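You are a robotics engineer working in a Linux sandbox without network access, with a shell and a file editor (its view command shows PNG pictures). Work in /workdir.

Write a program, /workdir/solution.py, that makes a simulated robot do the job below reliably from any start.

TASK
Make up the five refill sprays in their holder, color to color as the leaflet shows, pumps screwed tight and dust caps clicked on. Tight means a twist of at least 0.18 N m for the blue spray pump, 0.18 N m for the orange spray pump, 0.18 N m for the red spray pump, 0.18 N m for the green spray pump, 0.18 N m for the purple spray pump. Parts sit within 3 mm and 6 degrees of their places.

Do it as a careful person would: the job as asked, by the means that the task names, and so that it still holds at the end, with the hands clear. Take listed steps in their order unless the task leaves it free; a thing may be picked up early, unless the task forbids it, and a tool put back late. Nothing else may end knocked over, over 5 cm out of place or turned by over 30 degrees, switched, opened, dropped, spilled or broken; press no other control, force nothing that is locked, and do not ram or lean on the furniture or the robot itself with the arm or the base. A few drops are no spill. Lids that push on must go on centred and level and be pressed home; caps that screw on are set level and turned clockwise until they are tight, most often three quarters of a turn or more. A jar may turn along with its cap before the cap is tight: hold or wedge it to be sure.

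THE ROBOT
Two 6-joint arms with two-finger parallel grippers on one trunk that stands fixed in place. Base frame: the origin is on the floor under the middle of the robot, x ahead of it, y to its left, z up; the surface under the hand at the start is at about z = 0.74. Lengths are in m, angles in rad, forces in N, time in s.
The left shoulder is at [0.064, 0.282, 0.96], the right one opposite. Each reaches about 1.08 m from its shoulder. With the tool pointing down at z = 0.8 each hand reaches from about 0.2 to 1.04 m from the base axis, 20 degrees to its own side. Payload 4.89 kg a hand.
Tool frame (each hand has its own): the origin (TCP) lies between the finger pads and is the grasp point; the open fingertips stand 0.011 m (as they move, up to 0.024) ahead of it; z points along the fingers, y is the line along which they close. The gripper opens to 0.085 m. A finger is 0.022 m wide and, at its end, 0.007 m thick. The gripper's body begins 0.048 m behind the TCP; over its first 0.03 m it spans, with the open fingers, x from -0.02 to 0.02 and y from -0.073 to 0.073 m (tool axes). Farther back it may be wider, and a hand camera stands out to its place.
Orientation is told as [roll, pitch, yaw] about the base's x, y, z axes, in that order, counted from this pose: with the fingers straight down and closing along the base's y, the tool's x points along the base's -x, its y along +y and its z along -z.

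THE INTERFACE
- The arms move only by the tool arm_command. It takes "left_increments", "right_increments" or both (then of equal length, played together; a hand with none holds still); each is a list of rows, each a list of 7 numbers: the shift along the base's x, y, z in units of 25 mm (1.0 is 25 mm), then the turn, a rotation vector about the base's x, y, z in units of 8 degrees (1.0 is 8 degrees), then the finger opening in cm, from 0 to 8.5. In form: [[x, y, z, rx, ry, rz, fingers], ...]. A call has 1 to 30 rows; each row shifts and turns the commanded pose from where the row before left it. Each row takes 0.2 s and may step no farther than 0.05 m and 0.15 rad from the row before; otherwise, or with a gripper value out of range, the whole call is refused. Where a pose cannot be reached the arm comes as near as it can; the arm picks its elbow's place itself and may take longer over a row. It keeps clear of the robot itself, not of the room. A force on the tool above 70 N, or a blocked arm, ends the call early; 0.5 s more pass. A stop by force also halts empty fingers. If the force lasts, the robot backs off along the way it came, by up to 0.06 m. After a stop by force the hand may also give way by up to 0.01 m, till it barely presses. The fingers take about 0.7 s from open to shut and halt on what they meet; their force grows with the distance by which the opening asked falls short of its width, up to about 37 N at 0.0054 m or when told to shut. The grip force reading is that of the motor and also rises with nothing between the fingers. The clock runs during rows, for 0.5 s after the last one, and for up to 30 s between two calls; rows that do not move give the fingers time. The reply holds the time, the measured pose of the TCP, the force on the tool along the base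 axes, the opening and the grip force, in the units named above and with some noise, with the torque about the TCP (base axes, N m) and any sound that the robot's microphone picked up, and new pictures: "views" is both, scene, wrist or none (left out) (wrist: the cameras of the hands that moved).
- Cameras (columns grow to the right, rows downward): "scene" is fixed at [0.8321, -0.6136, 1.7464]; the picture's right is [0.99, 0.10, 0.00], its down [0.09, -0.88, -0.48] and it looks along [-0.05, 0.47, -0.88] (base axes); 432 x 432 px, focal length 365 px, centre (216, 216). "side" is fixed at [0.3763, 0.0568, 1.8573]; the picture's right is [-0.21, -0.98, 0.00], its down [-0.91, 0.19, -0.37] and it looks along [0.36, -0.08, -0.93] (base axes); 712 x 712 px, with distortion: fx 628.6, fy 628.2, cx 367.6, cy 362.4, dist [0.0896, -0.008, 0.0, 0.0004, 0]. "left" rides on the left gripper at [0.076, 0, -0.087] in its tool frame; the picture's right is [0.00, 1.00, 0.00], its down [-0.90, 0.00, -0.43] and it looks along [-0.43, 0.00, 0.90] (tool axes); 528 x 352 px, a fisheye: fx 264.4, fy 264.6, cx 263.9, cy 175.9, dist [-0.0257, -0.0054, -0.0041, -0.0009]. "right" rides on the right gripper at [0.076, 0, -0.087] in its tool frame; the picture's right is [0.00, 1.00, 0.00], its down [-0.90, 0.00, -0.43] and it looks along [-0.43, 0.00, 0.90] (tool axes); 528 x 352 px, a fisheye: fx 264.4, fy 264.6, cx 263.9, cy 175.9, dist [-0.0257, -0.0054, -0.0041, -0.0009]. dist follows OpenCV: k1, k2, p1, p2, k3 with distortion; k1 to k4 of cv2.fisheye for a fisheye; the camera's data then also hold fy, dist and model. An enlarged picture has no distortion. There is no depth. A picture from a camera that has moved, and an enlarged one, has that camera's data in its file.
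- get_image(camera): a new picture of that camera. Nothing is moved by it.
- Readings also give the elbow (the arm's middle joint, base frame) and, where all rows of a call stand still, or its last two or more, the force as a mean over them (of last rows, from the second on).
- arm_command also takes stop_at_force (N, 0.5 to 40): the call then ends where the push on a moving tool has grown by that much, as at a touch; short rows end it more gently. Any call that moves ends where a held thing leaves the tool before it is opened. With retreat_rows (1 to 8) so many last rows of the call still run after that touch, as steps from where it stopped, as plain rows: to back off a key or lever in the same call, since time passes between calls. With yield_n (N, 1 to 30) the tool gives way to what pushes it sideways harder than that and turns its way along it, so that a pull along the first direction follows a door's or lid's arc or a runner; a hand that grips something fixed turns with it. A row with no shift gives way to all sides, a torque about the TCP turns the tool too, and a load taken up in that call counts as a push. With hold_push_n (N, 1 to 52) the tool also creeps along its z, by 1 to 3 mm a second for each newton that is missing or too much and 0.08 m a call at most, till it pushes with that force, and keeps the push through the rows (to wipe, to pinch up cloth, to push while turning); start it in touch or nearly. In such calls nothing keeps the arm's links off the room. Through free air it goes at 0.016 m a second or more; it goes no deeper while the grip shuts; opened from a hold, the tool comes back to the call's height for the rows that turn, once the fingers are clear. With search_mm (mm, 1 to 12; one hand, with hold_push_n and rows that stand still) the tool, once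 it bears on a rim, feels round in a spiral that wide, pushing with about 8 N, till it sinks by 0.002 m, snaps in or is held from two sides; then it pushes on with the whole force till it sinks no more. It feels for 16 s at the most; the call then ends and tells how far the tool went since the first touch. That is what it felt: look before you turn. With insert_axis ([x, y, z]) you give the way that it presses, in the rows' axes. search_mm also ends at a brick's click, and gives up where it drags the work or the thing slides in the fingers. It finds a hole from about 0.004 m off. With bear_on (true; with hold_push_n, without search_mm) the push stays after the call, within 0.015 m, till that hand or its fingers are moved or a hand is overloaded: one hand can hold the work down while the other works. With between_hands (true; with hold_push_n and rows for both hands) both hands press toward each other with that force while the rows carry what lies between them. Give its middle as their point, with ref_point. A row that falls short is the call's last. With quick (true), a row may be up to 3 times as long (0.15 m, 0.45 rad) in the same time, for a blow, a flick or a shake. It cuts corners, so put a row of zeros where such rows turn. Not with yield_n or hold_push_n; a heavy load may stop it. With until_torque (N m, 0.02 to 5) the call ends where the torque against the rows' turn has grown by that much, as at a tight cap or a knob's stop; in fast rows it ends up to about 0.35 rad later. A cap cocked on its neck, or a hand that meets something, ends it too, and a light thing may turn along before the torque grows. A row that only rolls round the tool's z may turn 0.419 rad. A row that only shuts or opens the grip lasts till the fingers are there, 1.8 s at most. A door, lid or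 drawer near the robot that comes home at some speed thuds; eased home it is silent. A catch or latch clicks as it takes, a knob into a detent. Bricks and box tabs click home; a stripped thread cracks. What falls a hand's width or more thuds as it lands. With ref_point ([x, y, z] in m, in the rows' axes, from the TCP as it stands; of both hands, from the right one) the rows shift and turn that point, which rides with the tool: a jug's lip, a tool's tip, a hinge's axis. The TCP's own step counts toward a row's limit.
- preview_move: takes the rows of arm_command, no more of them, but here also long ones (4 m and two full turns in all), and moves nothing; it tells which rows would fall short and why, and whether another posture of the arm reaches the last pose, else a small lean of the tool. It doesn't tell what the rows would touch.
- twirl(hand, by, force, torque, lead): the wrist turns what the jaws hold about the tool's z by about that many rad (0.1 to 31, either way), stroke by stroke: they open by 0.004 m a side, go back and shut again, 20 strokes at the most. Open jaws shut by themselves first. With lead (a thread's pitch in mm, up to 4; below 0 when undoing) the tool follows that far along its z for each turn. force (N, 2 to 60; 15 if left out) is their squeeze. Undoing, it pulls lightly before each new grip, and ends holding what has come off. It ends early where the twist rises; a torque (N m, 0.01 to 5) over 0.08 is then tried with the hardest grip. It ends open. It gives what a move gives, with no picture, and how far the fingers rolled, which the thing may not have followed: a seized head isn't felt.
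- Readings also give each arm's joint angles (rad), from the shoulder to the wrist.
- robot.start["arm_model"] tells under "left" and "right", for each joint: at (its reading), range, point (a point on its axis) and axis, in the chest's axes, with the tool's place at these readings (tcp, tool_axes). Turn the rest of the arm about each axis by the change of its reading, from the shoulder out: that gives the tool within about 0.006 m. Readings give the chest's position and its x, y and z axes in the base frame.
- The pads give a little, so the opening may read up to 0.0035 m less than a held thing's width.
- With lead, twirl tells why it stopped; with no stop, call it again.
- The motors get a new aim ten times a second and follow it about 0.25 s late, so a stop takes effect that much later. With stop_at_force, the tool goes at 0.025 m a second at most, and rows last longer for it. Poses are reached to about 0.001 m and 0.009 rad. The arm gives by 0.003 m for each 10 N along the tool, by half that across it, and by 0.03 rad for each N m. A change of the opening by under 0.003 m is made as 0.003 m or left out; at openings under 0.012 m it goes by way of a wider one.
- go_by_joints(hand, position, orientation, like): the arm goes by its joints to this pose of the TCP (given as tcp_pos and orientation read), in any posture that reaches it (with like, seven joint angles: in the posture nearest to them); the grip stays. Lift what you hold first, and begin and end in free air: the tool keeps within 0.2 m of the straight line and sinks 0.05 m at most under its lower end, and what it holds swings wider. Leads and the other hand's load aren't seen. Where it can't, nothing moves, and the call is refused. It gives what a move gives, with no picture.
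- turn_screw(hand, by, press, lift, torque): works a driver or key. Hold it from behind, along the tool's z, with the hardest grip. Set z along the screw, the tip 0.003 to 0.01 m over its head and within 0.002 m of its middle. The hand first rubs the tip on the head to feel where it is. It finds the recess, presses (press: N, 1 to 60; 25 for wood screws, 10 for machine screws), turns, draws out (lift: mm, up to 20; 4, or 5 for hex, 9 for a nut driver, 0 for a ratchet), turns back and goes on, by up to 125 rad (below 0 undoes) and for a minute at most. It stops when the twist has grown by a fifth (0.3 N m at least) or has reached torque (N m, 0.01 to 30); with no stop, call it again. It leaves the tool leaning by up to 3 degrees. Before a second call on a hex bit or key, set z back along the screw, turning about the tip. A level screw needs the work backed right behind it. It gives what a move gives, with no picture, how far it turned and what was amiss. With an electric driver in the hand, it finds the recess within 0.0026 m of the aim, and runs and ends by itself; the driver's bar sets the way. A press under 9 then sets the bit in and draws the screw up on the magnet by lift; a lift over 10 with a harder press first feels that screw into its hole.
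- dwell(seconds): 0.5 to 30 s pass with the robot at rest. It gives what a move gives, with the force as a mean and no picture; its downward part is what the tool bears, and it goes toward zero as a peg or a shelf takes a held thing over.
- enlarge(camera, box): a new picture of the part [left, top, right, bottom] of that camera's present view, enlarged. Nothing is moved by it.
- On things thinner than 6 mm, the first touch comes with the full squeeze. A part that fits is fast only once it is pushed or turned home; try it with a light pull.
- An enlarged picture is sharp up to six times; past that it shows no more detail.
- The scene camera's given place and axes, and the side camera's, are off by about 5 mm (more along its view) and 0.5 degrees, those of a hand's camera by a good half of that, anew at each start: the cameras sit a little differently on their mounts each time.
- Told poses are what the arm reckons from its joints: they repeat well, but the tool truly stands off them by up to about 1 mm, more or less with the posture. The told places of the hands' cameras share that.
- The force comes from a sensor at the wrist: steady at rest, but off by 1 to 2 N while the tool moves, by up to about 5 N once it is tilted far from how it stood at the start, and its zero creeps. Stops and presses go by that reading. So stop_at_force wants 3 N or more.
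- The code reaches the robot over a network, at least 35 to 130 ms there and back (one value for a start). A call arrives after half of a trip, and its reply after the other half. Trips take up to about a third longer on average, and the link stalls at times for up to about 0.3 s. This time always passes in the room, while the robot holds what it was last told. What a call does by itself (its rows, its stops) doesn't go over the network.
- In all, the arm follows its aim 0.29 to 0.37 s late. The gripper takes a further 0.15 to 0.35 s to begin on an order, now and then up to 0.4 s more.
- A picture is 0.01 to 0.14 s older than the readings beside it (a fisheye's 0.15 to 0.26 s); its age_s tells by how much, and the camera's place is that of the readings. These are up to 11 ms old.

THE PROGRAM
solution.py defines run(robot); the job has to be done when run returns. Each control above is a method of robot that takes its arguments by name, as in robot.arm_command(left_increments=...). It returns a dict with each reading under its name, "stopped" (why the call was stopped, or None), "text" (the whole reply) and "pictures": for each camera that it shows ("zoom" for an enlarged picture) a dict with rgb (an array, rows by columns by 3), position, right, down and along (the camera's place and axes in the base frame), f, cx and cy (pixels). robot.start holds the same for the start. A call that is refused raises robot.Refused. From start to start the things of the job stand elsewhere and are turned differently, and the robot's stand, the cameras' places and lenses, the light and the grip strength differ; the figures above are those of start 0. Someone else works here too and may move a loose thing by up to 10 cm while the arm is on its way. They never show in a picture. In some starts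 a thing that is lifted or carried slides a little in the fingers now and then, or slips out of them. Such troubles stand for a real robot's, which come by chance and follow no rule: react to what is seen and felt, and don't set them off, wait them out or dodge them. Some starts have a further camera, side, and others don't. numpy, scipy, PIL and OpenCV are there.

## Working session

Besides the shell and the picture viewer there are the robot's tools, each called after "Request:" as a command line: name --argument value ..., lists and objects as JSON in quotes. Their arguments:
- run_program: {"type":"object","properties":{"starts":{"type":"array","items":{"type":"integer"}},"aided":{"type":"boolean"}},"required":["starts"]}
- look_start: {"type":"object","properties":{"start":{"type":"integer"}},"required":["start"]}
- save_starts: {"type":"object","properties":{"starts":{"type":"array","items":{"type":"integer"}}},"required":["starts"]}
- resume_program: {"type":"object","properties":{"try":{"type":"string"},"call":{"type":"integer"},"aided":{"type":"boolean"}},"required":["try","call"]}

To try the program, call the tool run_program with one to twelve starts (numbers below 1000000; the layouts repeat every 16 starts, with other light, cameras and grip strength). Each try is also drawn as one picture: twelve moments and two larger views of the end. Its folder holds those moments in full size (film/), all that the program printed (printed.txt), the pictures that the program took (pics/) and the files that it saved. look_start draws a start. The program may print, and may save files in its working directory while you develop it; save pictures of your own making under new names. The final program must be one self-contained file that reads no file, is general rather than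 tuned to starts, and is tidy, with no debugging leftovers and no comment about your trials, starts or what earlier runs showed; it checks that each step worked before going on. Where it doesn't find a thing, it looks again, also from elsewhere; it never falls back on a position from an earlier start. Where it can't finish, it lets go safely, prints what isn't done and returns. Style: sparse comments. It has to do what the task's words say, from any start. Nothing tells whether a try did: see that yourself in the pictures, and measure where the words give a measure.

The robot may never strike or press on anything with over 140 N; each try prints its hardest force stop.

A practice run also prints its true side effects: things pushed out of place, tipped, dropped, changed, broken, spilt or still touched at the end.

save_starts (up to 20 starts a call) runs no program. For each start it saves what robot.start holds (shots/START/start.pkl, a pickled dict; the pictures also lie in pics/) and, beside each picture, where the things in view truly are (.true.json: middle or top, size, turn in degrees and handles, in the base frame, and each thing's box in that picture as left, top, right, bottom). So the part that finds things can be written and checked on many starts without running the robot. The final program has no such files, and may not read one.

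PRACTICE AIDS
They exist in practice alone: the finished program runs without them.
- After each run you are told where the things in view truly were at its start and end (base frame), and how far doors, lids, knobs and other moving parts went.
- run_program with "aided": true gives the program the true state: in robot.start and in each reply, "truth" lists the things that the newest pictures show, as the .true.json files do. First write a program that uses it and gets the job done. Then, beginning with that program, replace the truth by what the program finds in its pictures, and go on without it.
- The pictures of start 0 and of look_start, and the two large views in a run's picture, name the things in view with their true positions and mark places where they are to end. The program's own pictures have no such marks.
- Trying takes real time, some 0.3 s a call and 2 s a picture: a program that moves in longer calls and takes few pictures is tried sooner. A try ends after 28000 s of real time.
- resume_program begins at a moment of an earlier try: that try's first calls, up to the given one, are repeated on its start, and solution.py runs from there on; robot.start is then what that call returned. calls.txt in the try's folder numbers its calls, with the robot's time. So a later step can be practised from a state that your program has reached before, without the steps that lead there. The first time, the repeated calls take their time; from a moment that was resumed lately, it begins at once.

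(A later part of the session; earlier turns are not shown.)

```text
err [-0.7  0.2  0.3] [-0.002 -0.002 -0.002] right t 35.6 at [0.7993, -0.2798, 1.1203] [-0.302, -0.002, -0.002] F [1.0, -0.1, 0.4] M [0.02, 0.13, -0.06] w 0.0853 0.1 {}
[ 0.104  0.691  0.708  1.368  1.871 -0.111] [0.105, 0.691, 0.0, 0.709, 1.368, 1.871, 0.11]
err [-0.6  0.4 -1.4] [-0.     0.002  0.005] right t 37.7 at [0.7994, -0.0596, 1.1186] [0.0, 0.002, 0.005] F [-0.2, 0.4, 0.6] M [-0.02, -0.04, 0.0] w 0.0853 0.0 {}
[ 0.29   1.058  0.     1.056  1.57  -0.285] [0.29, 1.047, 0.0, 0.021, 1.068, 1.571, 0.284]
err [ 0.7 -0.9  0.7] [ 0.     0.002 -0.005] right t 40.3 at [0.5207, -0.0609, 1.1207] [0.0, 0.002, -0.005] F [0.5, 0.2, 1.1] M [-0.02, 0.06, -0.02] w 0.0853 0.0 {}
[ 0.43   0.183  1.426  1.607  1.57  -0.435] [0.431, 0.183, 0.0, 1.426, 1.607, 1.571, 0.435]
err [-0.1 -0.5 -0.4] [-0.     0.002  0.005] right t 42.9 at [0.7579, -0.0905, 0.9866] [0.0, 0.002, 0.005] F [0.7, -0.2, 0.6] M [0.07, 0.07, -0.03] w 0.0853 0.1 {}
err [0.2 0.2 0.8] [-0.005  0.001 -0.001] right t 46.0 at [0.7534, -0.1303, 0.8604] [-0.002, -0.005, -1.301] F [0.2, 0.0, 0.7] M [0.01, 0.03, -0.02] w 0.0853 0.1 {}
err [ 0.1  0.9 -0.6] [ 0.002  0.005 -0.002] right t 49.3 at [0.7103, -0.0891, 0.8897] [0.002, -0.595, -0.003] F [1.8, -0.6, 0.1] M [0.16, 0.22, 0.03] w 0.0853 0.1 {}
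err [ 0.1 -0.1  1.2] [ 0.009 -0.002  0.002] right t 52.6 at [0.7533, -0.0496, 0.8608] [0.0, -0.009, 1.302] F [0.1, -0.3, 0.3] M [0.07, -0.01, 0.02] w 0.0853 0.0 {}
err [-0.5  0.1 -0.1] [-0.002 -0.     0.002] right t 56.1 at [0.3795, -0.2899, 1.1199] [-0.002, 0.0, 0.002] F [0.2, 0.4, 0.6] M [-0.03, 0.03, -0.03] w 0.0853 0.1 {}

start 5: the program ran to its end; ended at 58 s after 36 calls; force stops 0; side effects: none; picture: runs/004_start5/film.png
truly, at the start (base frame, m): bottle holder middle [0.742, -0.13, 0.76], turned -27.0 degrees; blue refill bottle middle [0.864, 0.18, 0.793], turned 11.0 degrees; blue refill pod middle [0.744, 0.24, 0.762], turned -90.0 degrees; orange refill bottle middle [0.811, 0.424, 0.789], turned -99.0 degrees; orange refill pod middle [0.714, 0.036, 0.758], turned -96.0 degrees; red refill bottle middle [0.907, -0.56, 0.789], turned 44.0 degrees; red refill pod middle [0.91, 0.063, 0.758], turned 111.0 degrees; green refill bottle middle [1.013, 0.189, 0.789], turned 148.0 degrees; green refill pod middle [0.745, -0.436, 0.762], turned 127.0 degrees; purple refill bottle middle [0.624, -0.394, 0.789], turned -1.0 degrees; purple refill pod middle [0.744, -0.37, 0.762], turned -90.0 degrees; blue spray pump middle [0.715, 0.383, 0.754], turned 61.0 degrees; blue dust cap middle [1.029, 0.321, 0.754], turned -149.0 degrees; orange spray pump middle [0.717, 0.116, 0.767], turned 68.0 degrees; orange dust cap middle [0.83, 0.081, 0.754], turned -149.0 degrees; red spray pump middle [0.823, 0.273, 0.759], turned 165.0 degrees
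truly, at the end (base frame, m): bottle holder middle [0.742, -0.13, 0.76], turned -27.0 degrees; blue refill bottle middle [0.864, 0.18, 0.793], turned 11.0 degrees; blue refill pod middle [0.744, 0.24, 0.762], turned -90.0 degrees; orange refill bottle middle [0.811, 0.424, 0.789], turned -99.0 degrees; orange refill pod middle [0.714, 0.036, 0.758], turned -96.0 degrees; red refill bottle middle [0.907, -0.56, 0.789], turned 44.0 degrees; red refill pod middle [0.91, 0.063, 0.758], turned 111.0 degrees; green refill bottle middle [1.013, 0.189, 0.789], turned 148.0 degrees; green refill pod middle [0.745, -0.436, 0.762], turned 127.0 degrees; purple refill bottle middle [0.624, -0.394, 0.789], turned -1.0 degrees; purple refill pod middle [0.744, -0.37, 0.762], turned -90.0 degrees; blue spray pump middle [0.715, 0.383, 0.754], turned 61.0 degrees; blue dust cap middle [1.029, 0.321, 0.754], turned -149.0 degrees; orange spray pump middle [0.717, 0.116, 0.767], turned 68.0 degrees; orange dust cap middle [0.83, 0.081, 0.754], turned -149.0 degrees; red spray pump middle [0.823, 0.273, 0.759], turned 165.0 degrees
err [0.8 1.3 0.1] [-0.003  0.003 -0.   ] left t 20.7 at [0.754, -0.1692, 0.8597] [-0.004, -0.002, -1.3] F [-0.1, -0.2, 0.0] M [0.01, -0.02, 0.01] w 0.0853 0.0 {}
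err [-0.3  0.2  1.1] [ 0.002  0.005 -0.002] left t 24.1 at [0.7099, -0.1298, 0.8914] [0.002, -0.595, -0.003] F [-1.0, -0.4, 0.3] M [0.04, -0.12, 0.04] w 0.0853 0.0 {}
err [-0.7  0.9 -0.4] [-0.001  0.003 -0.   ] left t 27.6 at [0.7525, -0.0886, 0.8592] [0.003, 0.002, 1.3] F [-0.4, -0.7, 0.3] M [0.07, -0.04, 0.0] w 0.0853 0.0 {}
err [-0.4  0.  -0.9] [ 0.001 -0.002  0.002] left t 32.0 at [0.3796, 0.45, 1.1191] [0.001, -0.002, 0.002] F [0.3, -0.2, -0.3] M [0.04, 0.03, 0.0] w 0.0853 0.1 {}
err [ 0.2  0.1 -0.4] [-0.003 -0.002  0.002] right t 33.9 at [0.5202, -0.2799, 1.1196] [-0.303, -0.002, 0.002] F [-0.2, -0.8, -0.3] M [0.09, -0.03, -0.02] w 0.0853 0.0 {}
[ 0.165 -0.006  1.652  1.597  1.87  -0.171] [0.166, -0.005, 0.0, 1.651, 1.597, 1.871, 0.171]
err [-0.1  0.2  0.5] [-0.003  0.     0.   ] right t 36.6 at [0.7999, -0.2798, 1.1205] [-0.303, 0.0, 0.0] F [-0.1, -0.7, 0.0] M [0.07, -0.02, -0.04] w 0.0853 0.1 {}
[ 0.105  0.695  0.701  1.363  1.872 -0.11 ] [0.105, 0.695, 0.0, 0.702, 1.363, 1.873, 0.11]
err [-0.2  0.5  0.1] [ 0.    -0.004  0.   ] right t 38.8 at [0.7998, -0.0595, 1.1201] [0.0, -0.004, 0.0] F [0.0, -0.8, -0.4] M [0.11, -0.02, -0.01] w 0.0853 0.1 {}
[ 0.29   1.034  0.047  1.085  1.572 -0.29 ] [0.29, 1.031, 0.0, 0.052, 1.087, 1.571, 0.291]
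err [-0.4 -0.4  0. ] [ 0.002 -0.002  0.   ] right t 41.6 at [0.5196, -0.0604, 1.12] [0.002, -0.002, 0.0] F [0.4, -0.6, -0.3] M [0.09, 0.04, -0.03] w 0.0853 0.1 {}
[ 0.432  0.179  1.434  1.615  1.57  -0.432] [0.431, 0.18, 0.0, 1.433, 1.614, 1.571, 0.433]
err [1.  0.3 0.2] [ 0.002  0.003 -0.   ] right t 44.2 at [0.759, -0.1297, 0.9872] [0.002, 0.003, 0.0] F [-0.4, 0.1, -0.1] M [-0.02, -0.06, -0.01] w 0.0853 0.1 {}
err [-0.   0.4 -0.2] [ 0.004  0.001 -0.   ] right t 47.3 at [0.7532, -0.1701, 0.8594] [0.0, 0.004, -1.3] F [0.7, 0.2, -0.8] M [-0.02, 0.11, 0.02] w 0.0853 0.0 {}
err [ 0.  -0.5  0.5] [-0.004 -0.005  0.   ] right t 50.7 at [0.7102, -0.1305, 0.8908] [-0.005, -0.605, 0.003] F [0.2, 0.0, -1.1] M [0.04, -0.09, 0.0] w 0.0853 0.0 {}
err [-0.   0.1  0.1] [-0.003  0.006  0.001] right t 54.2 at [0.7532, -0.0894, 0.8597] [0.005, 0.004, 1.301] F [0.1, -0.2, -0.5] M [0.01, 0.03, -0.04] w 0.0853 0.1 {}
err [ 0.  -0.4 -0.1] [-0.005 -0.004 -0.   ] right t 57.8 at [0.38, -0.2904, 1.1199] [-0.005, -0.004, 0.0] F [0.1, -0.1, -0.9] M [0.02, -0.01, -0.03] w 0.0853 0.1 {}

start 6: the program ran to its end; ended at 57 s after 36 calls; force stops 0; side effects: none; picture: runs/004_start6/film.png
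truly, at the start (base frame, m): bottle holder middle [0.795, 0.042, 0.76], turned -92.0 degrees; blue refill bottle middle [0.553, 0.127, 0.789], turned -173.0 degrees; blue refill pod middle [0.744, 0.39, 0.762], turned -90.0 degrees; orange refill bottle middle [0.95, 0.591, 0.789], turned -30.0 degrees; orange refill pod middle [0.656, 0.089, 0.758], turned 77.0 degrees; red refill bottle middle [0.901, -0.223, 0.793], turned -111.0 degrees; red refill pod middle [0.909, 0.454, 0.762], turned 174.0 degrees; green refill bottle middle [0.869, 0.363, 0.793], turned 121.0 degrees; green refill pod middle [0.744, -0.32, 0.762], turned -90.0 degrees; purple refill bottle middle [0.645, -0.024, 0.789], turned -35.0 degrees; purple refill pod middle [0.744, -0.22, 0.762], turned -90.0 degrees; blue spray pump middle [0.702, 0.219, 0.756], turned -97.0 degrees; blue dust cap middle [1.02, 0.378, 0.754], turned 46.0 degrees; orange spray pump middle [0.695, 0.423, 0.759], turned -85.0 degrees; orange dust cap middle [0.536, 0.25, 0.754], turned -37.0 degrees; red spray pump middle [0.81, 0.39, 0.805], turned -90.0 degrees
truly, at the end (base frame, m): bottle holder middle [0.795, 0.042, 0.76], turned -92.0 degrees; blue refill bottle middle [0.553, 0.127, 0.789], turned -173.0 degrees; blue refill pod middle [0.744, 0.39, 0.762], turned -90.0 degrees; orange refill bottle middle [0.95, 0.591, 0.789], turned -30.0 degrees; orange refill pod middle [0.656, 0.089, 0.758], turned 77.0 degrees; red refill bottle middle [0.901, -0.223, 0.793], turned -111.0 degrees; red refill pod middle [0.909, 0.454, 0.762], turned 174.0 degrees; green refill bottle middle [0.869, 0.363, 0.793], turned 121.0 degrees; green refill pod middle [0.744, -0.32, 0.762], turned -90.0 degrees; purple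 refill bottle middle [0.645, -0.024, 0.789], turned -35.0 degrees; purple refill pod middle [0.744, -0.22, 0.762], turned -90.0 degrees; blue spray pump middle [0.702, 0.219, 0.756], turned -97.0 degrees; blue dust cap middle [1.02, 0.378, 0.754], turned 46.0 degrees; orange spray pump middle [0.695, 0.423, 0.759], turned -85.0 degrees; orange dust cap middle [0.536, 0.25, 0.754], turned -37.0 degrees; red spray pump middle [0.81, 0.39, 0.805], turned -90.0 degrees
52 0.1 {}
err [0.2 0.1 0.2] [0.003 0.006 0.006] left t 20.4 at [0.8064, 0.0016, 0.8598] [-0.005, 0.005, -1.294] F [-0.2, 0.6, 0.3] M [-0.07, -0.06, 0.02] w 0.0852 0.1 {}
err [-0.1  0.9  0.2] [ 0.002 -0.006 -0.003] left t 23.8 at [0.7631, 0.0429, 0.8905] [0.002, -0.606, -0.004] F [1.0, -1.4, 0.4] M [0.14, 0.13, 0.13] w 0.0852 0.1 {}
err [-0.7 -0.7  0.3] [-0.001  0.005 -0.   ] left t 27.1 at [0.8055, 0.0818, 0.8599] [0.005, 0.002, 1.3] F [-0.1, 0.6, 0.2] M [-0.07, -0.04, 0.01] w 0.0852 0.0 {}
err [ 0.3  0.2 -0.2] [-0.005 -0.     0.002] left t 31.1 at [0.3803, 0.4502, 1.1198] [-0.005, 0.0, 0.002] F [-0.1, -0.1, 0.0] M [0.03, -0.03, 0.0] w 0.0852 0.0 {}
err [ 0.1  0.1 -0.6] [-0.005 -0.001 -0.003] right t 33.0 at [0.5201, -0.2799, 1.1194] [-0.305, -0.001, -0.003] F [-0.3, -0.4, 1.3] M [0.12, -0.07, 0.01] w 0.0852 0.1 {}
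[ 0.166 -0.004  1.65   1.594  1.871 -0.177] [0.166, -0.005, 0.0, 1.651, 1.593, 1.873, 0.176]
err [ 0.1 -0.1  0.1] [0.003 0.    0.003] right t 35.6 at [0.8001, -0.2801, 1.1201] [-0.297, 0.0, 0.003] F [-0.3, -0.6, 1.2] M [0.14, -0.06, 0.03] w 0.0852 0.1 {}
[ 0.102  0.693  0.704  1.367  1.866 -0.104] [0.103, 0.693, 0.0, 0.705, 1.368, 1.866, 0.103]
err [-0.6 -0.4  0.6] [ 0.002 -0.    -0.003] right t 37.8 at [0.7994, -0.0604, 1.1206] [0.002, 0.0, -0.003] F [-0.2, -0.2, 0.2] M [0.02, -0.03, 0.02] w 0.0852 0.1 {}
[ 0.288  1.056  0.     1.056  1.569 -0.291] [0.288, 1.045, 0.0, 0.023, 1.068, 1.569, 0.291]
err [0.6 0.  0.3] [-0.002 -0.005 -0.002] right t 40.5 at [0.5206, -0.06, 1.1203] [-0.002, -0.005, -0.002] F [-0.1, 0.2, 0.5] M [-0.03, -0.06, 0.01] w 0.0852 0.1 {}
[ 0.434  0.181  1.43   1.615  1.575 -0.436] [0.435, 0.182, 0.0, 1.429, 1.614, 1.574, 0.436]
err [-0.8  0.3 -0.8] [ 0.     0.002 -0.004] right t 43.6 at [0.8102, 0.0423, 0.9862] [0.0, 0.002, -0.004] F [0.2, -0.2, 0.1] M [0.03, 0.02, 0.0] w 0.0852 0.1 {}
err [ 1.6  0.9 -0.3] [0.003 0.006 0.005] right t 46.6 at [0.8078, 0.0024, 0.8593] [-0.005, 0.005, -1.295] F [0.1, 0.2, 0.8] M [-0.01, -0.02, 0.02] w 0.0852 0.1 {}
err [-1.1  0.5  0. ] [0.002 0.001 0.003] right t 50.0 at [0.7621, 0.0425, 0.8903] [0.002, -0.599, 0.002] F [0.3, 0.2, 0.9] M [-0.01, 0.09, 0.0] w 0.0852 0.1 {}
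err [ 0.3 -0.4 -0.4] [0.002 0.001 0.002] right t 53.4 at [0.8065, 0.0821, 0.8592] [0.002, -0.002, 1.302] F [-0.2, -0.1, 0.6] M [0.02, -0.05, 0.01] w 0.0852 0.0 {}
err [-1.1 -1.1 -0.2] [-0.003 -0.002 -0.002] right t 57.3 at [0.3789, -0.2911, 1.1198] [-0.003, -0.002, -0.002] F [0.3, 0.2, 0.3] M [-0.02, 0.01, 0.0] w 0.0852 0.0 {}

start 7: the program ran to its end; ended at 57 s after 36 calls; force stops 0; side effects: none; picture: runs/004_start7/film.png
truly, at the start (base frame, m): bottle holder middle [0.742, -0.04, 0.76], turned -90.0 degrees; blue refill bottle middle [0.969, 0.307, 0.789], turned 59.0 degrees; blue refill pod middle [0.694, 0.29, 0.762], turned -90.0 degrees; orange refill bottle middle [0.834, 0.304, 0.793], turned -113.0 degrees; orange refill pod middle [0.599, -0.027, 0.758], turned 84.0 degrees; red refill bottle middle [0.483, -0.303, 0.789], turned -85.0 degrees; red refill pod middle [0.657, 0.039, 0.758], turned -94.0 degrees; green refill bottle middle [0.847, 0.078, 0.789], turned 0.0 degrees; green refill pod middle [0.694, -0.42, 0.762], turned -90.0 degrees; purple refill bottle middle [0.824, -0.445, 0.793], turned 30.0 degrees; purple refill pod middle [0.694, -0.32, 0.762], turned -90.0 degrees; blue spray pump middle [0.576, 0.272, 0.756], turned 163.0 degrees; blue dust cap middle [0.558, 0.043, 0.754], turned -72.0 degrees; orange spray pump middle [0.503, 0.148, 0.755], turned 43.0 degrees; orange dust cap middle [0.7, 0.444, 0.754], turned 14.0 degrees; red spray pump middle [0.705, 0.246, 0.759], turned 144.0 degrees
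truly, at the end (base frame, m): bottle holder middle [0.742, -0.04, 0.76], turned -90.0 degrees; blue refill bottle middle [0.969, 0.307, 0.789], turned 59.0 degrees; blue refill pod middle [0.694, 0.29, 0.762], turned -90.0 degrees; orange refill bottle middle [0.834, 0.304, 0.793], turned -113.0 degrees; orange refill pod middle [0.599, -0.027, 0.758], turned 84.0 degrees; red refill bottle middle [0.483, -0.303, 0.789], turned -85.0 degrees; red refill pod middle [0.657, 0.039, 0.758], turned -94.0 degrees; green refill bottle middle [0.847, 0.078, 0.789], turned 0.0 degrees; green refill pod middle [0.694, -0.42, 0.762], turned -90.0 degrees; purple refill bottle middle [0.824, -0.445, 0.793], turned 30.0 degrees; purple refill pod middle [0.694, -0.32, 0.762], turned -90.0 degrees; blue spray pump middle [0.576, 0.272, 0.756], turned 163.0 degrees; blue dust cap middle [0.558, 0.043, 0.754], turned -72.0 degrees; orange spray pump middle [0.503, 0.148, 0.755], turned 43.0 degrees; orange dust cap middle [0.7, 0.444, 0.754], turned 14.0 degrees; red spray pump middle [0.705, 0.246, 0.759], turned 144.0 degrees
852 0.1 {}
err [ 0.3 -0.2  0.4] [-0.002 -0.001 -0.   ] left t 20.3 at [0.7535, -0.0807, 0.86] [0.0, -0.002, -1.3] F [0.4, 0.7, 0.3] M [-0.09, 0.05, 0.01] w 0.0852 0.1 {}
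err [0.1 0.3 0.5] [-0.002 -0.     0.003] left t 23.6 at [0.7103, -0.0397, 0.8908] [-0.002, -0.6, 0.004] F [0.0, 0.5, 0.8] M [-0.03, 0.09, -0.03] w 0.0852 0.1 {}
err [0.4 0.2 0.2] [-0.001 -0.002  0.   ] left t 27.0 at [0.7536, 0.0007, 0.8598] [-0.002, 0.0, 1.3] F [0.1, 0.1, -0.2] M [-0.02, 0.01, 0.0] w 0.0852 0.0 {}
err [-0.1  1.  -0.5] [ 0.004 -0.    -0.003] left t 31.2 at [0.3799, 0.451, 1.1195] [0.004, 0.0, -0.003] F [0.6, 0.3, 0.0] M [-0.04, 0.08, -0.01] w 0.0852 0.1 {}
err [0.3 0.5 0.6] [-0.    -0.002 -0.003] right t 33.1 at [0.5203, -0.2795, 1.1206] [-0.3, -0.002, -0.003] F [0.2, 0.5, -1.1] M [-0.11, 0.02, -0.02] w 0.0852 0.0 {}
[ 0.164 -0.006  1.648  1.593  1.867 -0.175] [0.164, -0.007, 0.0, 1.649, 1.593, 1.868, 0.175]
err [-0.1 -1.1 -0.1] [-0.     0.002  0.005] right t 35.7 at [0.7999, -0.2811, 1.1199] [-0.3, 0.002, 0.005] F [0.3, 0.6, -0.8] M [-0.12, 0.04, -0.02] w 0.0852 0.0 {}
[ 0.102  0.693  0.705  1.366  1.869 -0.102] [0.103, 0.693, 0.0, 0.707, 1.367, 1.869, 0.101]
err [ 0.1  0.2 -0.5] [-0.    -0.003 -0.002] right t 38.1 at [0.8001, -0.0598, 1.1195] [0.0, -0.003, -0.002] F [-0.6, -0.4, -0.2] M [0.06, -0.09, 0.0] w 0.0852 0.0 {}
[ 0.29   1.038  0.04   1.081  1.572 -0.292] [0.29, 1.031, 0.0, 0.054, 1.089, 1.571, 0.291]
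err [0.  0.3 0.6] [ 0.002 -0.003 -0.002] right t 40.8 at [0.52, -0.0597, 1.1206] [0.002, -0.003, -0.002] F [-0.2, -0.1, 0.2] M [0.01, -0.01, 0.0] w 0.0852 0.0 {}
[ 0.433  0.18   1.431  1.615  1.57  -0.435] [0.433, 0.18, 0.0, 1.431, 1.614, 1.571, 0.435]
err [ 0.1 -0.4 -0.3] [-0.003  0.007 -0.002] right t 43.4 at [0.7581, -0.0404, 0.9867] [-0.003, 0.007, -0.002] F [-0.4, -0.1, 0.3] M [0.01, -0.05, 0.0] w 0.0852 0.1 {}
err [ 0.9 -0.2  0.8] [-0.007  0.     0.006] right t 46.4 at [0.7541, -0.0807, 0.8604] [-0.002, -0.007, -1.294] F [-0.8, 0.2, 0.6] M [-0.04, -0.1, 0.0] w 0.0852 0.1 {}
err [-1.1  0.2 -1. ] [0.007 0.003 0.   ] right t 49.8 at [0.7091, -0.0398, 0.8893] [0.009, -0.597, -0.005] F [0.0, -0.7, 0.3] M [0.01, 0.06, 0.08] w 0.0852 0.1 {}
err [ 0.2 -0.1  0.3] [ 0.001 -0.002 -0.   ] right t 53.1 at [0.7534, 0.0004, 0.8599] [-0.002, -0.002, 1.3] F [-1.0, -0.4, -0.1] M [0.04, -0.13, -0.01] w 0.0852 0.1 {}
err [ 0.2  0.8 -0.2] [-0.005 -0.     0.003] right t 56.9 at [0.3802, -0.2892, 1.1198] [-0.005, 0.0, 0.003] F [0.1, 0.7, -0.6] M [-0.1, 0.03, -0.02] w 0.0852 0.1 {}

start 8: the program ran to its end; ended at 57 s after 36 calls; force stops 0; side effects: none; picture: runs/004_start8/film.png
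truly, at the start (base frame, m): bottle holder middle [0.742, 0.11, 0.76], turned -90.0 degrees; blue refill bottle middle [0.646, 0.22, 0.789], turned -153.0 degrees; blue refill pod middle [0.694, 0.44, 0.762], turned -90.0 degrees; orange refill bottle middle [1.038, 0.492, 0.789], turned -27.0 degrees; orange refill pod middle [0.737, 0.598, 0.758], turned -59.0 degrees; red refill bottle middle [0.844, -0.057, 0.789], turned -44.0 degrees; red refill pod middle [0.824, 0.364, 0.762], turned 176.0 degrees; green refill bottle middle [0.668, 0.602, 0.789], turned -156.0 degrees; green refill pod middle [0.694, -0.27, 0.762], turned -90.0 degrees; purple refill bottle middle [0.957, -0.174, 0.789], turned -130.0 degrees; purple refill pod middle [0.694, -0.17, 0.762], turned -90.0 degrees; blue spray pump middle [0.653, 0.289, 0.754], turned -144.0 degrees; blue dust cap middle [0.538, 0.194, 0.754], turned 113.0 degrees; orange spray pump middle [0.893, 0.469, 0.756], turned 9.0 degrees; orange dust cap middle [0.576, 0.398, 0.754], turned -133.0 degrees; red spray pump middle [0.76, 0.44, 0.805], turned -90.0 degrees
truly, at the end (base frame, m): bottle holder middle [0.742, 0.11, 0.76], turned -90.0 degrees; blue refill bottle middle [0.646, 0.22, 0.789], turned -153.0 degrees; blue refill pod middle [0.694, 0.44, 0.762], turned -90.0 degrees; orange refill bottle middle [1.038, 0.492, 0.789], turned -27.0 degrees; orange refill pod middle [0.737, 0.598, 0.758], turned -59.0 degrees; red refill bottle middle [0.844, -0.057, 0.789], turned -44.0 degrees; red refill pod middle [0.824, 0.364, 0.762], turned 176.0 degrees; green refill bottle middle [0.668, 0.602, 0.789], turned -156.0 degrees; green refill pod middle [0.694, -0.27, 0.762], turned -90.0 degrees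; purple refill bottle middle [0.957, -0.174, 0.789], turned -130.0 degrees; purple refill pod middle [0.694, -0.17, 0.762], turned -90.0 degrees; blue spray pump middle [0.653, 0.289, 0.754], turned -144.0 degrees; blue dust cap middle [0.538, 0.194, 0.754], turned 113.0 degrees; orange spray pump middle [0.893, 0.469, 0.756], turned 9.0 degrees; orange dust cap middle [0.576, 0.398, 0.754], turned -133.0 degrees; red spray pump middle [0.76, 0.44, 0.805], turned -90.0 degrees
 w 0.0852 0.0 {}
err [0.3 0.6 1. ] [-0.002 -0.001  0.005] left t 19.9 at [0.7535, 0.0701, 0.8606] [0.0, -0.002, -1.295] F [0.5, 0.4, 0.4] M [-0.05, 0.08, 0.01] w 0.0852 0.0 {}
err [ 0.2 -0.4 -0.6] [-0.002 -0.     0.004] left t 23.3 at [0.7104, 0.1096, 0.8897] [-0.002, -0.6, 0.005] F [0.5, -0.6, 0.9] M [0.06, 0.1, 0.02] w 0.0852 0.0 {}
err [0.1 0.5 0. ] [ 0.     0.    -0.005] left t 26.4 at [0.7533, 0.151, 0.8596] [0.0, 0.0, 1.295] F [0.0, 0.3, 0.1] M [-0.04, -0.02, 0.0] w 0.0852 0.1 {}
err [-0.1 -0.8 -0.4] [-0.002 -0.003  0.003] left t 30.2 at [0.3799, 0.4492, 1.1196] [-0.002, -0.003, 0.003] F [0.2, 0.0, 0.0] M [0.02, 0.03, 0.0] w 0.0852 0.0 {}
err [ 0.  -0.1 -0.6] [-0.002  0.    -0.002] right t 32.1 at [0.52, -0.2801, 1.1194] [-0.302, 0.0, -0.002] F [-0.8, 0.3, 0.3] M [-0.01, -0.11, 0.02] w 0.0852 0.0 {}
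[ 0.164 -0.005  1.651  1.594  1.869 -0.174] [0.164, -0.005, 0.0, 1.651, 1.593, 1.868, 0.173]
err [-0.3  0.1 -0.1] [ 0.     0.005 -0.004] right t 34.8 at [0.7997, -0.2799, 1.1199] [-0.3, 0.005, -0.004] F [-0.8, 0.1, -0.5] M [-0.02, -0.11, 0.03] w 0.0852 0.2 {}
[ 0.103  0.699  0.694  1.354  1.868 -0.112] [0.103, 0.698, 0.0, 0.696, 1.356, 1.869, 0.112]
err [ 0.3 -0.1 -0.1] [-0.001 -0.005  0.001] right t 37.1 at [0.8003, -0.0601, 1.1199] [-0.001, -0.005, 0.001] F [-0.1, 0.8, 0.2] M [-0.12, -0.01, 0.01] w 0.0852 0.2 {}
[ 0.29   1.031  0.054  1.089  1.573 -0.289] [0.29, 1.044, 0.0, 0.028, 1.075, 1.574, 0.288]
err [ 0.3 -0.7  0.3] [-0.004  0.     0.   ] right t 39.8 at [0.5203, -0.0607, 1.1203] [-0.004, 0.0, 0.0] F [-0.1, 0.5, 0.2] M [-0.07, -0.01, 0.0] w 0.0852 0.1 {}
[ 0.433  0.183  1.427  1.608  1.574 -0.433] [0.433, 0.183, 0.0, 1.428, 1.609, 1.573, 0.431]
err [0.3 0.2 0.1] [ 0.009 -0.002  0.   ] right t 42.6 at [0.7583, 0.1102, 0.9871] [0.009, -0.002, 0.0] F [-0.5, 0.4, 0.1] M [-0.06, -0.07, 0.01] w 0.0852 0.1 {}
err [-0.8 -0.  -0.8] [0.003 0.006 0.   ] right t 45.6 at [0.7524, 0.0695, 0.8588] [-0.005, 0.005, -1.3] F [-0.4, -0.2, -0.3] M [0.02, -0.05, 0.0] w 0.0852 0.0 {}
err [0.4 0.5 0.4] [-0.002 -0.002  0.004] right t 49.0 at [0.7106, 0.1105, 0.8907] [-0.002, -0.602, 0.005] F [0.4, 1.3, -0.4] M [-0.14, -0.04, -0.1] w 0.0852 0.0 {}
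err [0.3 0.1 1. ] [-0.002 -0.001 -0.005] right t 52.4 at [0.7535, 0.1506, 0.8606] [-0.002, 0.002, 1.295] F [-0.5, 0.5, 0.3] M [-0.08, -0.07, 0.01] w 0.0852 0.1 {}
err [-0.1 -1.  -0.4] [ 0.002 -0.005  0.005] right t 56.6 at [0.3799, -0.291, 1.1196] [0.002, -0.005, 0.005] F [-0.2, 0.6, -0.2] M [-0.08, -0.04, -0.01] w 0.0852 0.1 {}

start 9: the program ran to its end; ended at 61 s after 36 calls; force stops 0; side effects: none; picture: runs/004_start9/film.png
truly, at the start (base frame, m): bottle holder middle [0.795, -0.065, 0.76], turned -90.0 degrees; blue refill bottle middle [0.878, 0.259, 0.793], turned -113.0 degrees; blue refill pod middle [0.744, 0.29, 0.762], turned -90.0 degrees; orange refill bottle middle [0.725, 0.497, 0.789], turned -39.0 degrees; orange refill pod middle [0.622, 0.058, 0.758], turned 153.0 degrees; red refill bottle middle [0.977, -0.42, 0.789], turned 81.0 degrees; red refill pod middle [0.879, 0.499, 0.758], turned -5.0 degrees; green refill bottle middle [0.682, 0.294, 0.793], turned -173.0 degrees; green refill pod middle [0.758, -0.388, 0.762], turned -97.0 degrees; purple refill bottle middle [0.682, -0.138, 0.789], turned 154.0 degrees; purple refill pod middle [0.744, -0.32, 0.762], turned -90.0 degrees; blue spray pump middle [0.939, 0.38, 0.756], turned -47.0 degrees; blue dust cap middle [0.703, 0.117, 0.754], turned 139.0 degrees; orange spray pump middle [0.553, 0.079, 0.756], turned 18.0 degrees; orange dust cap middle [0.985, 0.296, 0.754], turned 103.0 degrees; red spray pump middle [0.834, 0.346, 0.76], turned 1.0 degrees
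truly, at the end (base frame, m): bottle holder middle [0.795, -0.065, 0.76], turned -90.0 degrees; blue refill bottle middle [0.878, 0.259, 0.793], turned -113.0 degrees; blue refill pod middle [0.744, 0.29, 0.762], turned -90.0 degrees; orange refill bottle middle [0.725, 0.497, 0.789], turned -39.0 degrees; orange refill pod middle [0.622, 0.058, 0.758], turned 153.0 degrees; red refill bottle middle [0.977, -0.42, 0.789], turned 81.0 degrees; red refill pod middle [0.879, 0.499, 0.758], turned -5.0 degrees; green refill bottle middle [0.682, 0.294, 0.793], turned -173.0 degrees; green refill pod middle [0.758, -0.388, 0.762], turned -97.0 degrees; purple refill bottle middle [0.682, -0.138, 0.789], turned 154.0 degrees; purple refill pod middle [0.744, -0.32, 0.762], turned -90.0 degrees; blue spray pump middle [0.939, 0.38, 0.756], turned -47.0 degrees; blue dust cap middle [0.703, 0.117, 0.754], turned 139.0 degrees; orange spray pump middle [0.553, 0.079, 0.756], turned 18.0 degrees; orange dust cap middle [0.985, 0.296, 0.754], turned 103.0 degrees; red spray pump middle [0.834, 0.346, 0.76], turned 1.0 degrees
 0.0851 0.2 {}
err [0.2 0.3 0.3] [0.001 0.002 0.003] left t 22.4 at [0.8064, -0.1052, 0.8599] [-0.002, 0.002, -1.297] F [0.2, 0.1, 1.0] M [-0.03, 0.06, 0.02] w 0.0851 0.0 {}
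err [-0.2  0.3  0. ] [ 0.002 -0.002 -0.001] left t 25.9 at [0.763, -0.0647, 0.8903] [0.002, -0.602, -0.002] F [-0.1, -0.3, 0.3] M [0.02, 0.01, 0.05] w 0.0851 0.0 {}
err [-0.5  0.8 -0.6] [-0.001  0.002  0.004] left t 29.5 at [0.8057, -0.0237, 0.859] [0.002, 0.002, 1.304] F [-0.3, -0.3, 0.6] M [0.03, -0.03, 0.0] w 0.0851 0.1 {}
err [ 0.2 -0.4  0.2] [-0.004 -0.003 -0.   ] left t 34.1 at [0.3802, 0.4496, 1.1202] [-0.004, -0.003, 0.0] F [0.2, -0.8, -0.1] M [0.1, 0.02, 0.0] w 0.0851 0.0 {}
err [ 0.4 -0.2 -0.4] [0.001 0.003 0.001] right t 36.1 at [0.5204, -0.2802, 1.1196] [-0.299, 0.003, 0.001] F [-0.5, -0.1, 0.9] M [0.03, -0.06, 0.03] w 0.0851 0.1 {}
[ 0.162 -0.004  1.649  1.592  1.865 -0.168] [0.162, -0.005, 0.0, 1.649, 1.593, 1.866, 0.168]
err [-0.7 -0.3  0.6] [-0.004 -0.007 -0.005] right t 38.8 at [0.7993, -0.2803, 1.1206] [-0.304, -0.007, -0.005] F [-0.3, 0.1, 0.8] M [0.01, -0.06, 0.02] w 0.0851 0.2 {}
[ 0.105  0.688  0.714  1.374  1.874 -0.115] [0.105, 0.688, 0.0, 0.712, 1.374, 1.873, 0.115]
err [-0.4  0.1 -0.4] [0.005 0.    0.001] right t 41.2 at [0.7996, -0.0599, 1.1196] [0.005, 0.0, 0.001] F [0.3, -0.6, 0.7] M [0.07, 0.04, -0.01] w 0.0851 0.1 {}
[ 0.288  1.028  0.06   1.089  1.566 -0.287] [0.288, 1.038, 0.0, 0.04, 1.077, 1.566, 0.286]
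err [0.5 0.1 1. ] [-0.005  0.002  0.   ] right t 44.2 at [0.5205, -0.0599, 1.121] [-0.005, 0.002, 0.0] F [0.2, -0.7, -0.1] M [0.11, 0.04, 0.0] w 0.0851 0.1 {}
[ 0.434  0.186  1.421  1.603  1.574 -0.434] [0.433, 0.185, 0.0, 1.421, 1.604, 1.574, 0.433]
err [-0.2  0.2 -0.5] [0.005 0.002 0.002] right t 47.2 at [0.8108, -0.0648, 0.9865] [0.005, 0.002, 0.002] F [0.2, 0.4, 0.2] M [-0.06, 0.03, 0.0] w 0.0851 0.0 {}
err [ 0.3  0.2 -0.1] [-0.002 -0.003  0.005] right t 50.5 at [0.8065, -0.1053, 0.8595] [0.002, -0.003, -1.295] F [-0.5, 0.0, 1.2] M [0.0, -0.07, 0.0] w 0.0851 0.1 {}
err [ 0.2 -0.6  0.5] [-0.003  0.    -0.005] right t 53.8 at [0.7634, -0.0656, 0.8908] [-0.004, -0.6, -0.003] F [-0.3, 0.4, 1.5] M [-0.04, 0.07, 0.03] w 0.0851 0.0 {}
err [-0.6 -0.3  0.8] [0.003 0.004 0.   ] right t 57.4 at [0.8056, -0.0248, 0.8604] [0.005, -0.002, 1.3] F [0.7, 0.2, 0.4] M [-0.03, 0.1, -0.01] w 0.0851 0.1 {}
err [ 1.4  0.9 -0.5] [-0.002  0.005 -0.003] right t 61.4 at [0.3814, -0.2891, 1.1195] [-0.002, 0.005, -0.003] F [0.7, 0.5, 0.5] M [-0.05, 0.09, -0.01] w 0.0851 0.1 {}

start 10: the program ran to its end; ended at 59 s after 36 calls; force stops 0; side effects: none; picture: runs/004_start10/film.png
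truly, at the start (base frame, m): bottle holder middle [0.797, -0.02, 0.76], turned 60.0 degrees; blue refill bottle middle [0.881, 0.544, 0.789], turned 140.0 degrees; blue refill pod middle [0.827, 0.382, 0.762], turned 166.0 degrees; orange refill bottle middle [0.801, 0.195, 0.789], turned -162.0 degrees; orange refill pod middle [0.905, 0.319, 0.762], turned -70.0 degrees; red refill bottle middle [0.889, -0.503, 0.789], turned -104.0 degrees; red refill pod middle [0.767, 0.489, 0.758], turned 84.0 degrees; green refill bottle middle [1.126, 0.333, 0.789], turned 177.0 degrees; green refill pod middle [0.794, -0.37, 0.762], turned -90.0 degrees; purple refill bottle middle [1.028, -0.358, 0.789], turned 103.0 degrees; purple refill pod middle [0.794, -0.27, 0.762], turned -90.0 degrees; blue spray pump middle [0.948, 0.415, 0.76], turned -163.0 degrees; blue dust cap middle [0.958, 0.121, 0.754], turned -24.0 degrees; orange spray pump middle [0.57, 0.272, 0.755], turned 157.0 degrees; orange dust cap middle [1.011, 0.312, 0.754], turned 29.0 degrees; red spray pump middle [0.86, 0.34, 0.805], turned -90.0 degrees
truly, at the end (base frame, m): bottle holder middle [0.797, -0.02, 0.76], turned 60.0 degrees; blue refill bottle middle [0.881, 0.544, 0.789], turned 140.0 degrees; blue refill pod middle [0.827, 0.382, 0.762], turned 166.0 degrees; orange refill bottle middle [0.801, 0.195, 0.789], turned -162.0 degrees; orange refill pod middle [0.905, 0.319, 0.762], turned -70.0 degrees; red refill bottle middle [0.889, -0.503, 0.789], turned -104.0 degrees; red refill pod middle [0.767, 0.489, 0.758], turned 84.0 degrees; green refill bottle middle [1.126, 0.333, 0.789], turned 177.0 degrees; green refill pod middle [0.794, -0.37, 0.762], turned -90.0 degrees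; purple refill bottle middle [1.028, -0.358, 0.789], turned 103.0 degrees; purple refill pod middle [0.794, -0.27, 0.762], turned -90.0 degrees; blue spray pump middle [0.948, 0.415, 0.76], turned -163.0 degrees; blue dust cap middle [0.958, 0.121, 0.754], turned -24.0 degrees; orange spray pump middle [0.57, 0.272, 0.755], turned 157.0 degrees; orange dust cap middle [1.011, 0.312, 0.754], turned 29.0 degrees; red spray pump middle [0.86, 0.34, 0.805], turned -90.0 degrees
3 0.1 {}
err [-0.2 -0.5 -0.2] [-0.002 -0.001  0.008] left t 20.0 at [0.808, -0.061, 0.8594] [0.0, -0.002, -1.292] F [0.7, -0.9, -0.3] M [0.11, 0.1, 0.01] w 0.0853 0.0 {}
err [-0.6 -0.5  0.3] [ 0.004 -0.002 -0.002] left t 23.4 at [0.7646, -0.0205, 0.8906] [0.005, -0.602, -0.005] F [0.1, -0.5, 0.1] M [0.1, 0.04, 0.02] w 0.0853 0.0 {}
err [1.  0.4 0. ] [-0.001  0.002 -0.005] left t 26.8 at [0.8092, 0.0209, 0.8596] [0.002, 0.002, 1.295] F [0.6, -1.1, 0.1] M [0.16, 0.07, 0.0] w 0.0853 0.1 {}
err [ 0.5 -1.2  0.9] [ 0.002 -0.002  0.003] left t 30.9 at [0.3805, 0.4488, 1.1209] [0.002, -0.002, 0.003] F [0.2, -1.0, 0.5] M [0.14, 0.03, -0.01] w 0.0853 0.0 {}
err [0.5 0.  0.3] [ 0.003  0.002 -0.   ] right t 32.8 at [0.5205, -0.28, 1.1203] [-0.297, 0.002, 0.0] F [0.5, 0.4, -0.8] M [-0.08, 0.08, -0.02] w 0.0853 0.0 {}
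[ 0.161 -0.005  1.647  1.591  1.863 -0.169] [0.161, -0.005, 0.0, 1.648, 1.592, 1.862, 0.169]
err [-0.7 -0.1 -0.2] [ 0.002 -0.004 -0.002] right t 35.4 at [0.7993, -0.2801, 1.1198] [-0.298, -0.004, -0.002] F [0.4, 0.5, -0.5] M [-0.07, 0.05, -0.03] w 0.0853 0.0 {}
[ 0.103  0.688  0.714  1.374  1.868 -0.11 ] [0.103, 0.688, 0.0, 0.714, 1.374, 1.868, 0.11]
err [-0.7 -0.5  0.2] [-0.002 -0.002  0.002] right t 38.4 at [0.7993, -0.0605, 1.1202] [-0.002, -0.002, 0.002] F [0.2, 0.8, 0.2] M [-0.11, 0.01, 0.01] w 0.0853 0.1 {}
[ 0.29   1.031  0.052  1.084  1.573 -0.288] [0.29, 1.042, 0.0, 0.03, 1.073, 1.574, 0.288]
err [0.7 0.7 0.8] [-0.004 -0.     0.002] right t 41.1 at [0.5207, -0.0593, 1.1208] [-0.004, 0.0, 0.002] F [0.0, 0.5, 0.1] M [-0.05, -0.02, 0.03] w 0.0853 0.0 {}
[ 0.435  0.186  1.423  1.606  1.574 -0.433] [0.435, 0.185, 0.0, 1.422, 1.607, 1.574, 0.433]
err [ 0.2 -0.1 -0.6] [ 0.003  0.004 -0.007] right t 43.8 at [0.8132, -0.0201, 0.9864] [0.003, 0.004, -0.007] F [-0.3, 0.2, -0.3] M [-0.01, -0.05, 0.0] w 0.0853 0.1 {}
err [-0.4 -0.2  0.4] [0.003 0.003 0.003] right t 47.9 at [0.8078, -0.0607, 0.86] [-0.002, 0.004, -1.297] F [-0.2, 1.0, 0.0] M [-0.15, -0.03, 0.02] w 0.0853 0.0 {}
err [-0.9 -0.6  0.6] [ 0.003 -0.006  0.002] right t 51.2 at [0.7643, -0.0206, 0.8909] [0.004, -0.606, 0.0] F [-0.7, -0.2, 0.3] M [0.09, -0.11, 0.04] w 0.0853 0.1 {}
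err [-0.1  0.1  0. ] [-0.002 -0.001  0.002] right t 54.6 at [0.8081, 0.0206, 0.8596] [-0.002, 0.002, 1.302] F [-0.6, 0.4, -0.4] M [-0.05, -0.1, 0.0] w 0.0853 0.0 {}
err [-0.4  0.1  0.1] [0.002 0.004 0.004] right t 58.5 at [0.3796, -0.2899, 1.1201] [0.002, 0.004, 0.004] F [0.7, 0.5, 0.0] M [-0.06, 0.09, -0.01] w 0.0853 0.0 {}

start 11: the program ran to its end; ended at 62 s after 36 calls; force stops 0; side effects: none; picture: runs/004_start11/film.png
truly, at the start (base frame, m): bottle holder middle [0.8, 0.019, 0.76], turned -88.0 degrees; blue refill bottle middle [0.647, 0.499, 0.789], turned -71.0 degrees; blue refill pod middle [0.744, 0.34, 0.762], turned -90.0 degrees; orange refill bottle middle [0.895, 0.376, 0.793], turned -49.0 degrees; orange refill pod middle [0.677, 0.124, 0.758], turned 170.0 degrees; red refill bottle middle [0.516, -0.107, 0.789], turned -107.0 degrees; red refill pod middle [0.508, 0.116, 0.758], turned -52.0 degrees; green refill bottle middle [1.03, 0.392, 0.789], turned -65.0 degrees; green refill pod middle [0.757, -0.338, 0.762], turned -96.0 degrees; purple refill bottle middle [0.695, 0.059, 0.789], turned 3.0 degrees; purple refill pod middle [0.744, -0.27, 0.762], turned -90.0 degrees; blue spray pump middle [0.92, 0.308, 0.759], turned 166.0 degrees; blue dust cap middle [0.901, 0.187, 0.754], turned 54.0 degrees; orange spray pump middle [0.812, 0.484, 0.756], turned 120.0 degrees; orange dust cap middle [0.862, 0.49, 0.754], turned -150.0 degrees; red spray pump middle [0.764, 0.285, 0.759], turned 11.0 degrees
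truly, at the end (base frame, m): bottle holder middle [0.8, 0.019, 0.76], turned -88.0 degrees; blue refill bottle middle [0.647, 0.499, 0.789], turned -71.0 degrees; blue refill pod middle [0.744, 0.34, 0.762], turned -90.0 degrees; orange refill bottle middle [0.895, 0.376, 0.793], turned -49.0 degrees; orange refill pod middle [0.677, 0.124, 0.758], turned 170.0 degrees; red refill bottle middle [0.516, -0.107, 0.789], turned -107.0 degrees; red refill pod middle [0.508, 0.116, 0.758], turned -52.0 degrees; green refill bottle middle [1.03, 0.392, 0.789], turned -65.0 degrees; green refill pod middle [0.757, -0.338, 0.762], turned -96.0 degrees; purple refill bottle middle [0.695, 0.059, 0.789], turned 3.0 degrees; purple refill pod middle [0.744, -0.27, 0.762], turned -90.0 degrees; blue spray pump middle [0.92, 0.308, 0.759], turned 166.0 degrees; blue dust cap middle [0.901, 0.187, 0.754], turned 54.0 degrees; orange spray pump middle [0.812, 0.484, 0.756], turned 120.0 degrees; orange dust cap middle [0.862, 0.49, 0.754], turned -150.0 degrees; red spray pump middle [0.764, 0.285, 0.759], turned 11.0 degrees
0.1 {}
err [-0.   0.1 -0.5] [-0.002 -0.001  0.003] left t 21.7 at [0.8112, -0.0214, 0.8591] [0.0, -0.002, -1.297] F [-1.1, -0.5, 1.1] M [0.09, -0.14, 0.01] w 0.0853 0.0 {}
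err [ 0.4  0.1 -0.3] [ 0.002 -0.006  0.002] left t 25.2 at [0.7686, 0.0191, 0.89] [0.003, -0.606, 0.0] F [-0.6, -0.7, 0.3] M [0.11, -0.05, 0.16] w 0.0853 0.0 {}
err [ 0.2  0.3 -0.4] [-0.003  0.001  0.002] left t 28.7 at [0.8114, 0.0598, 0.8592] [0.0, 0.003, 1.302] F [-1.3, -1.1, -0.3] M [0.2, -0.18, 0.01] w 0.0853 0.2 {}
err [-0.6 -0.1  0.4] [-0.002  0.002 -0.002] left t 33.0 at [0.3794, 0.4499, 1.1204] [-0.002, 0.002, -0.002] F [-0.1, -0.5, -0.7] M [0.09, -0.04, -0.01] w 0.0853 0.1 {}
err [-0.1  0.2 -0.2] [-0.002  0.     0.   ] right t 35.0 at [0.5199, -0.2798, 1.1198] [-0.302, 0.0, 0.0] F [-0.3, -0.5, 0.6] M [0.1, -0.02, -0.02] w 0.0853 0.0 {}
[ 0.165 -0.006  1.65   1.594  1.869 -0.172] [0.164, -0.005, 0.0, 1.651, 1.593, 1.868, 0.173]
err [-0.5  0.2 -0.6] [ 0.003 -0.002 -0.002] right t 37.7 at [0.7995, -0.2798, 1.1194] [-0.297, -0.002, -0.002] F [-0.6, -0.1, 0.2] M [0.02, -0.06, 0.02] w 0.0853 0.0 {}
[ 0.103  0.69   0.711  1.371  1.866 -0.11 ] [0.103, 0.691, 0.0, 0.71, 1.37, 1.866, 0.11]
err [-0.4 -0.4  0.1] [0.002 0.    0.005] right t 40.9 at [0.7996, -0.0604, 1.1201] [0.002, 0.0, 0.005] F [0.1, -0.6, 0.3] M [0.09, 0.01, -0.01] w 0.0853 0.1 {}
[ 0.288  1.056  0.     1.057  1.569 -0.283] [0.288, 1.047, 0.0, 0.019, 1.066, 1.569, 0.283]
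err [1.1 1.2 1. ] [ 0.     0.    -0.005] right t 43.7 at [0.5211, -0.0588, 1.121] [0.0, 0.0, -0.005] F [0.0, -0.1, 0.1] M [0.02, 0.01, 0.02] w 0.0853 0.1 {}
[ 0.434  0.186  1.422  1.608  1.571 -0.439] [0.433, 0.187, 0.0, 1.421, 1.607, 1.571, 0.438]
err [ 0.4 -0.4 -0.7] [-0.003  0.005  0.004] right t 47.5 at [0.8164, 0.0186, 0.9863] [-0.003, 0.005, 0.004] F [-0.4, -0.3, 0.1] M [0.04, -0.05, 0.01] w 0.0853 0.0 {}
err [-0.3 -0.1 -0.4] [-0.003  0.002  0.003] right t 50.8 at [0.8109, -0.0216, 0.8592] [-0.003, -0.002, -1.297] F [0.0, -0.3, 0.4] M [0.03, -0.01, 0.0] w 0.0853 0.0 {}
err [ 0.5  0.2 -0.3] [ 0.004  0.001 -0.002] right t 54.2 at [0.7687, 0.0192, 0.89] [0.005, -0.599, -0.005] F [-0.4, -0.5, 0.4] M [0.06, -0.03, 0.03] w 0.0853 0.1 {}
err [-0.3 -0.2 -0.7] [ 0.006  0.003 -0.004] right t 57.7 at [0.8109, 0.0593, 0.8589] [0.004, -0.005, 1.296] F [-0.3, -0.2, 0.0] M [0.02, -0.03, -0.01] w 0.0853 0.0 {}
err [-0.4  1.3  0.7] [0.    0.    0.005] right t 61.8 at [0.3796, -0.2887, 1.1207] [0.0, 0.0, 0.005] F [-0.1, 0.0, -0.2] M [0.0, 0.0, -0.01] w 0.0853 0.1 {}
```

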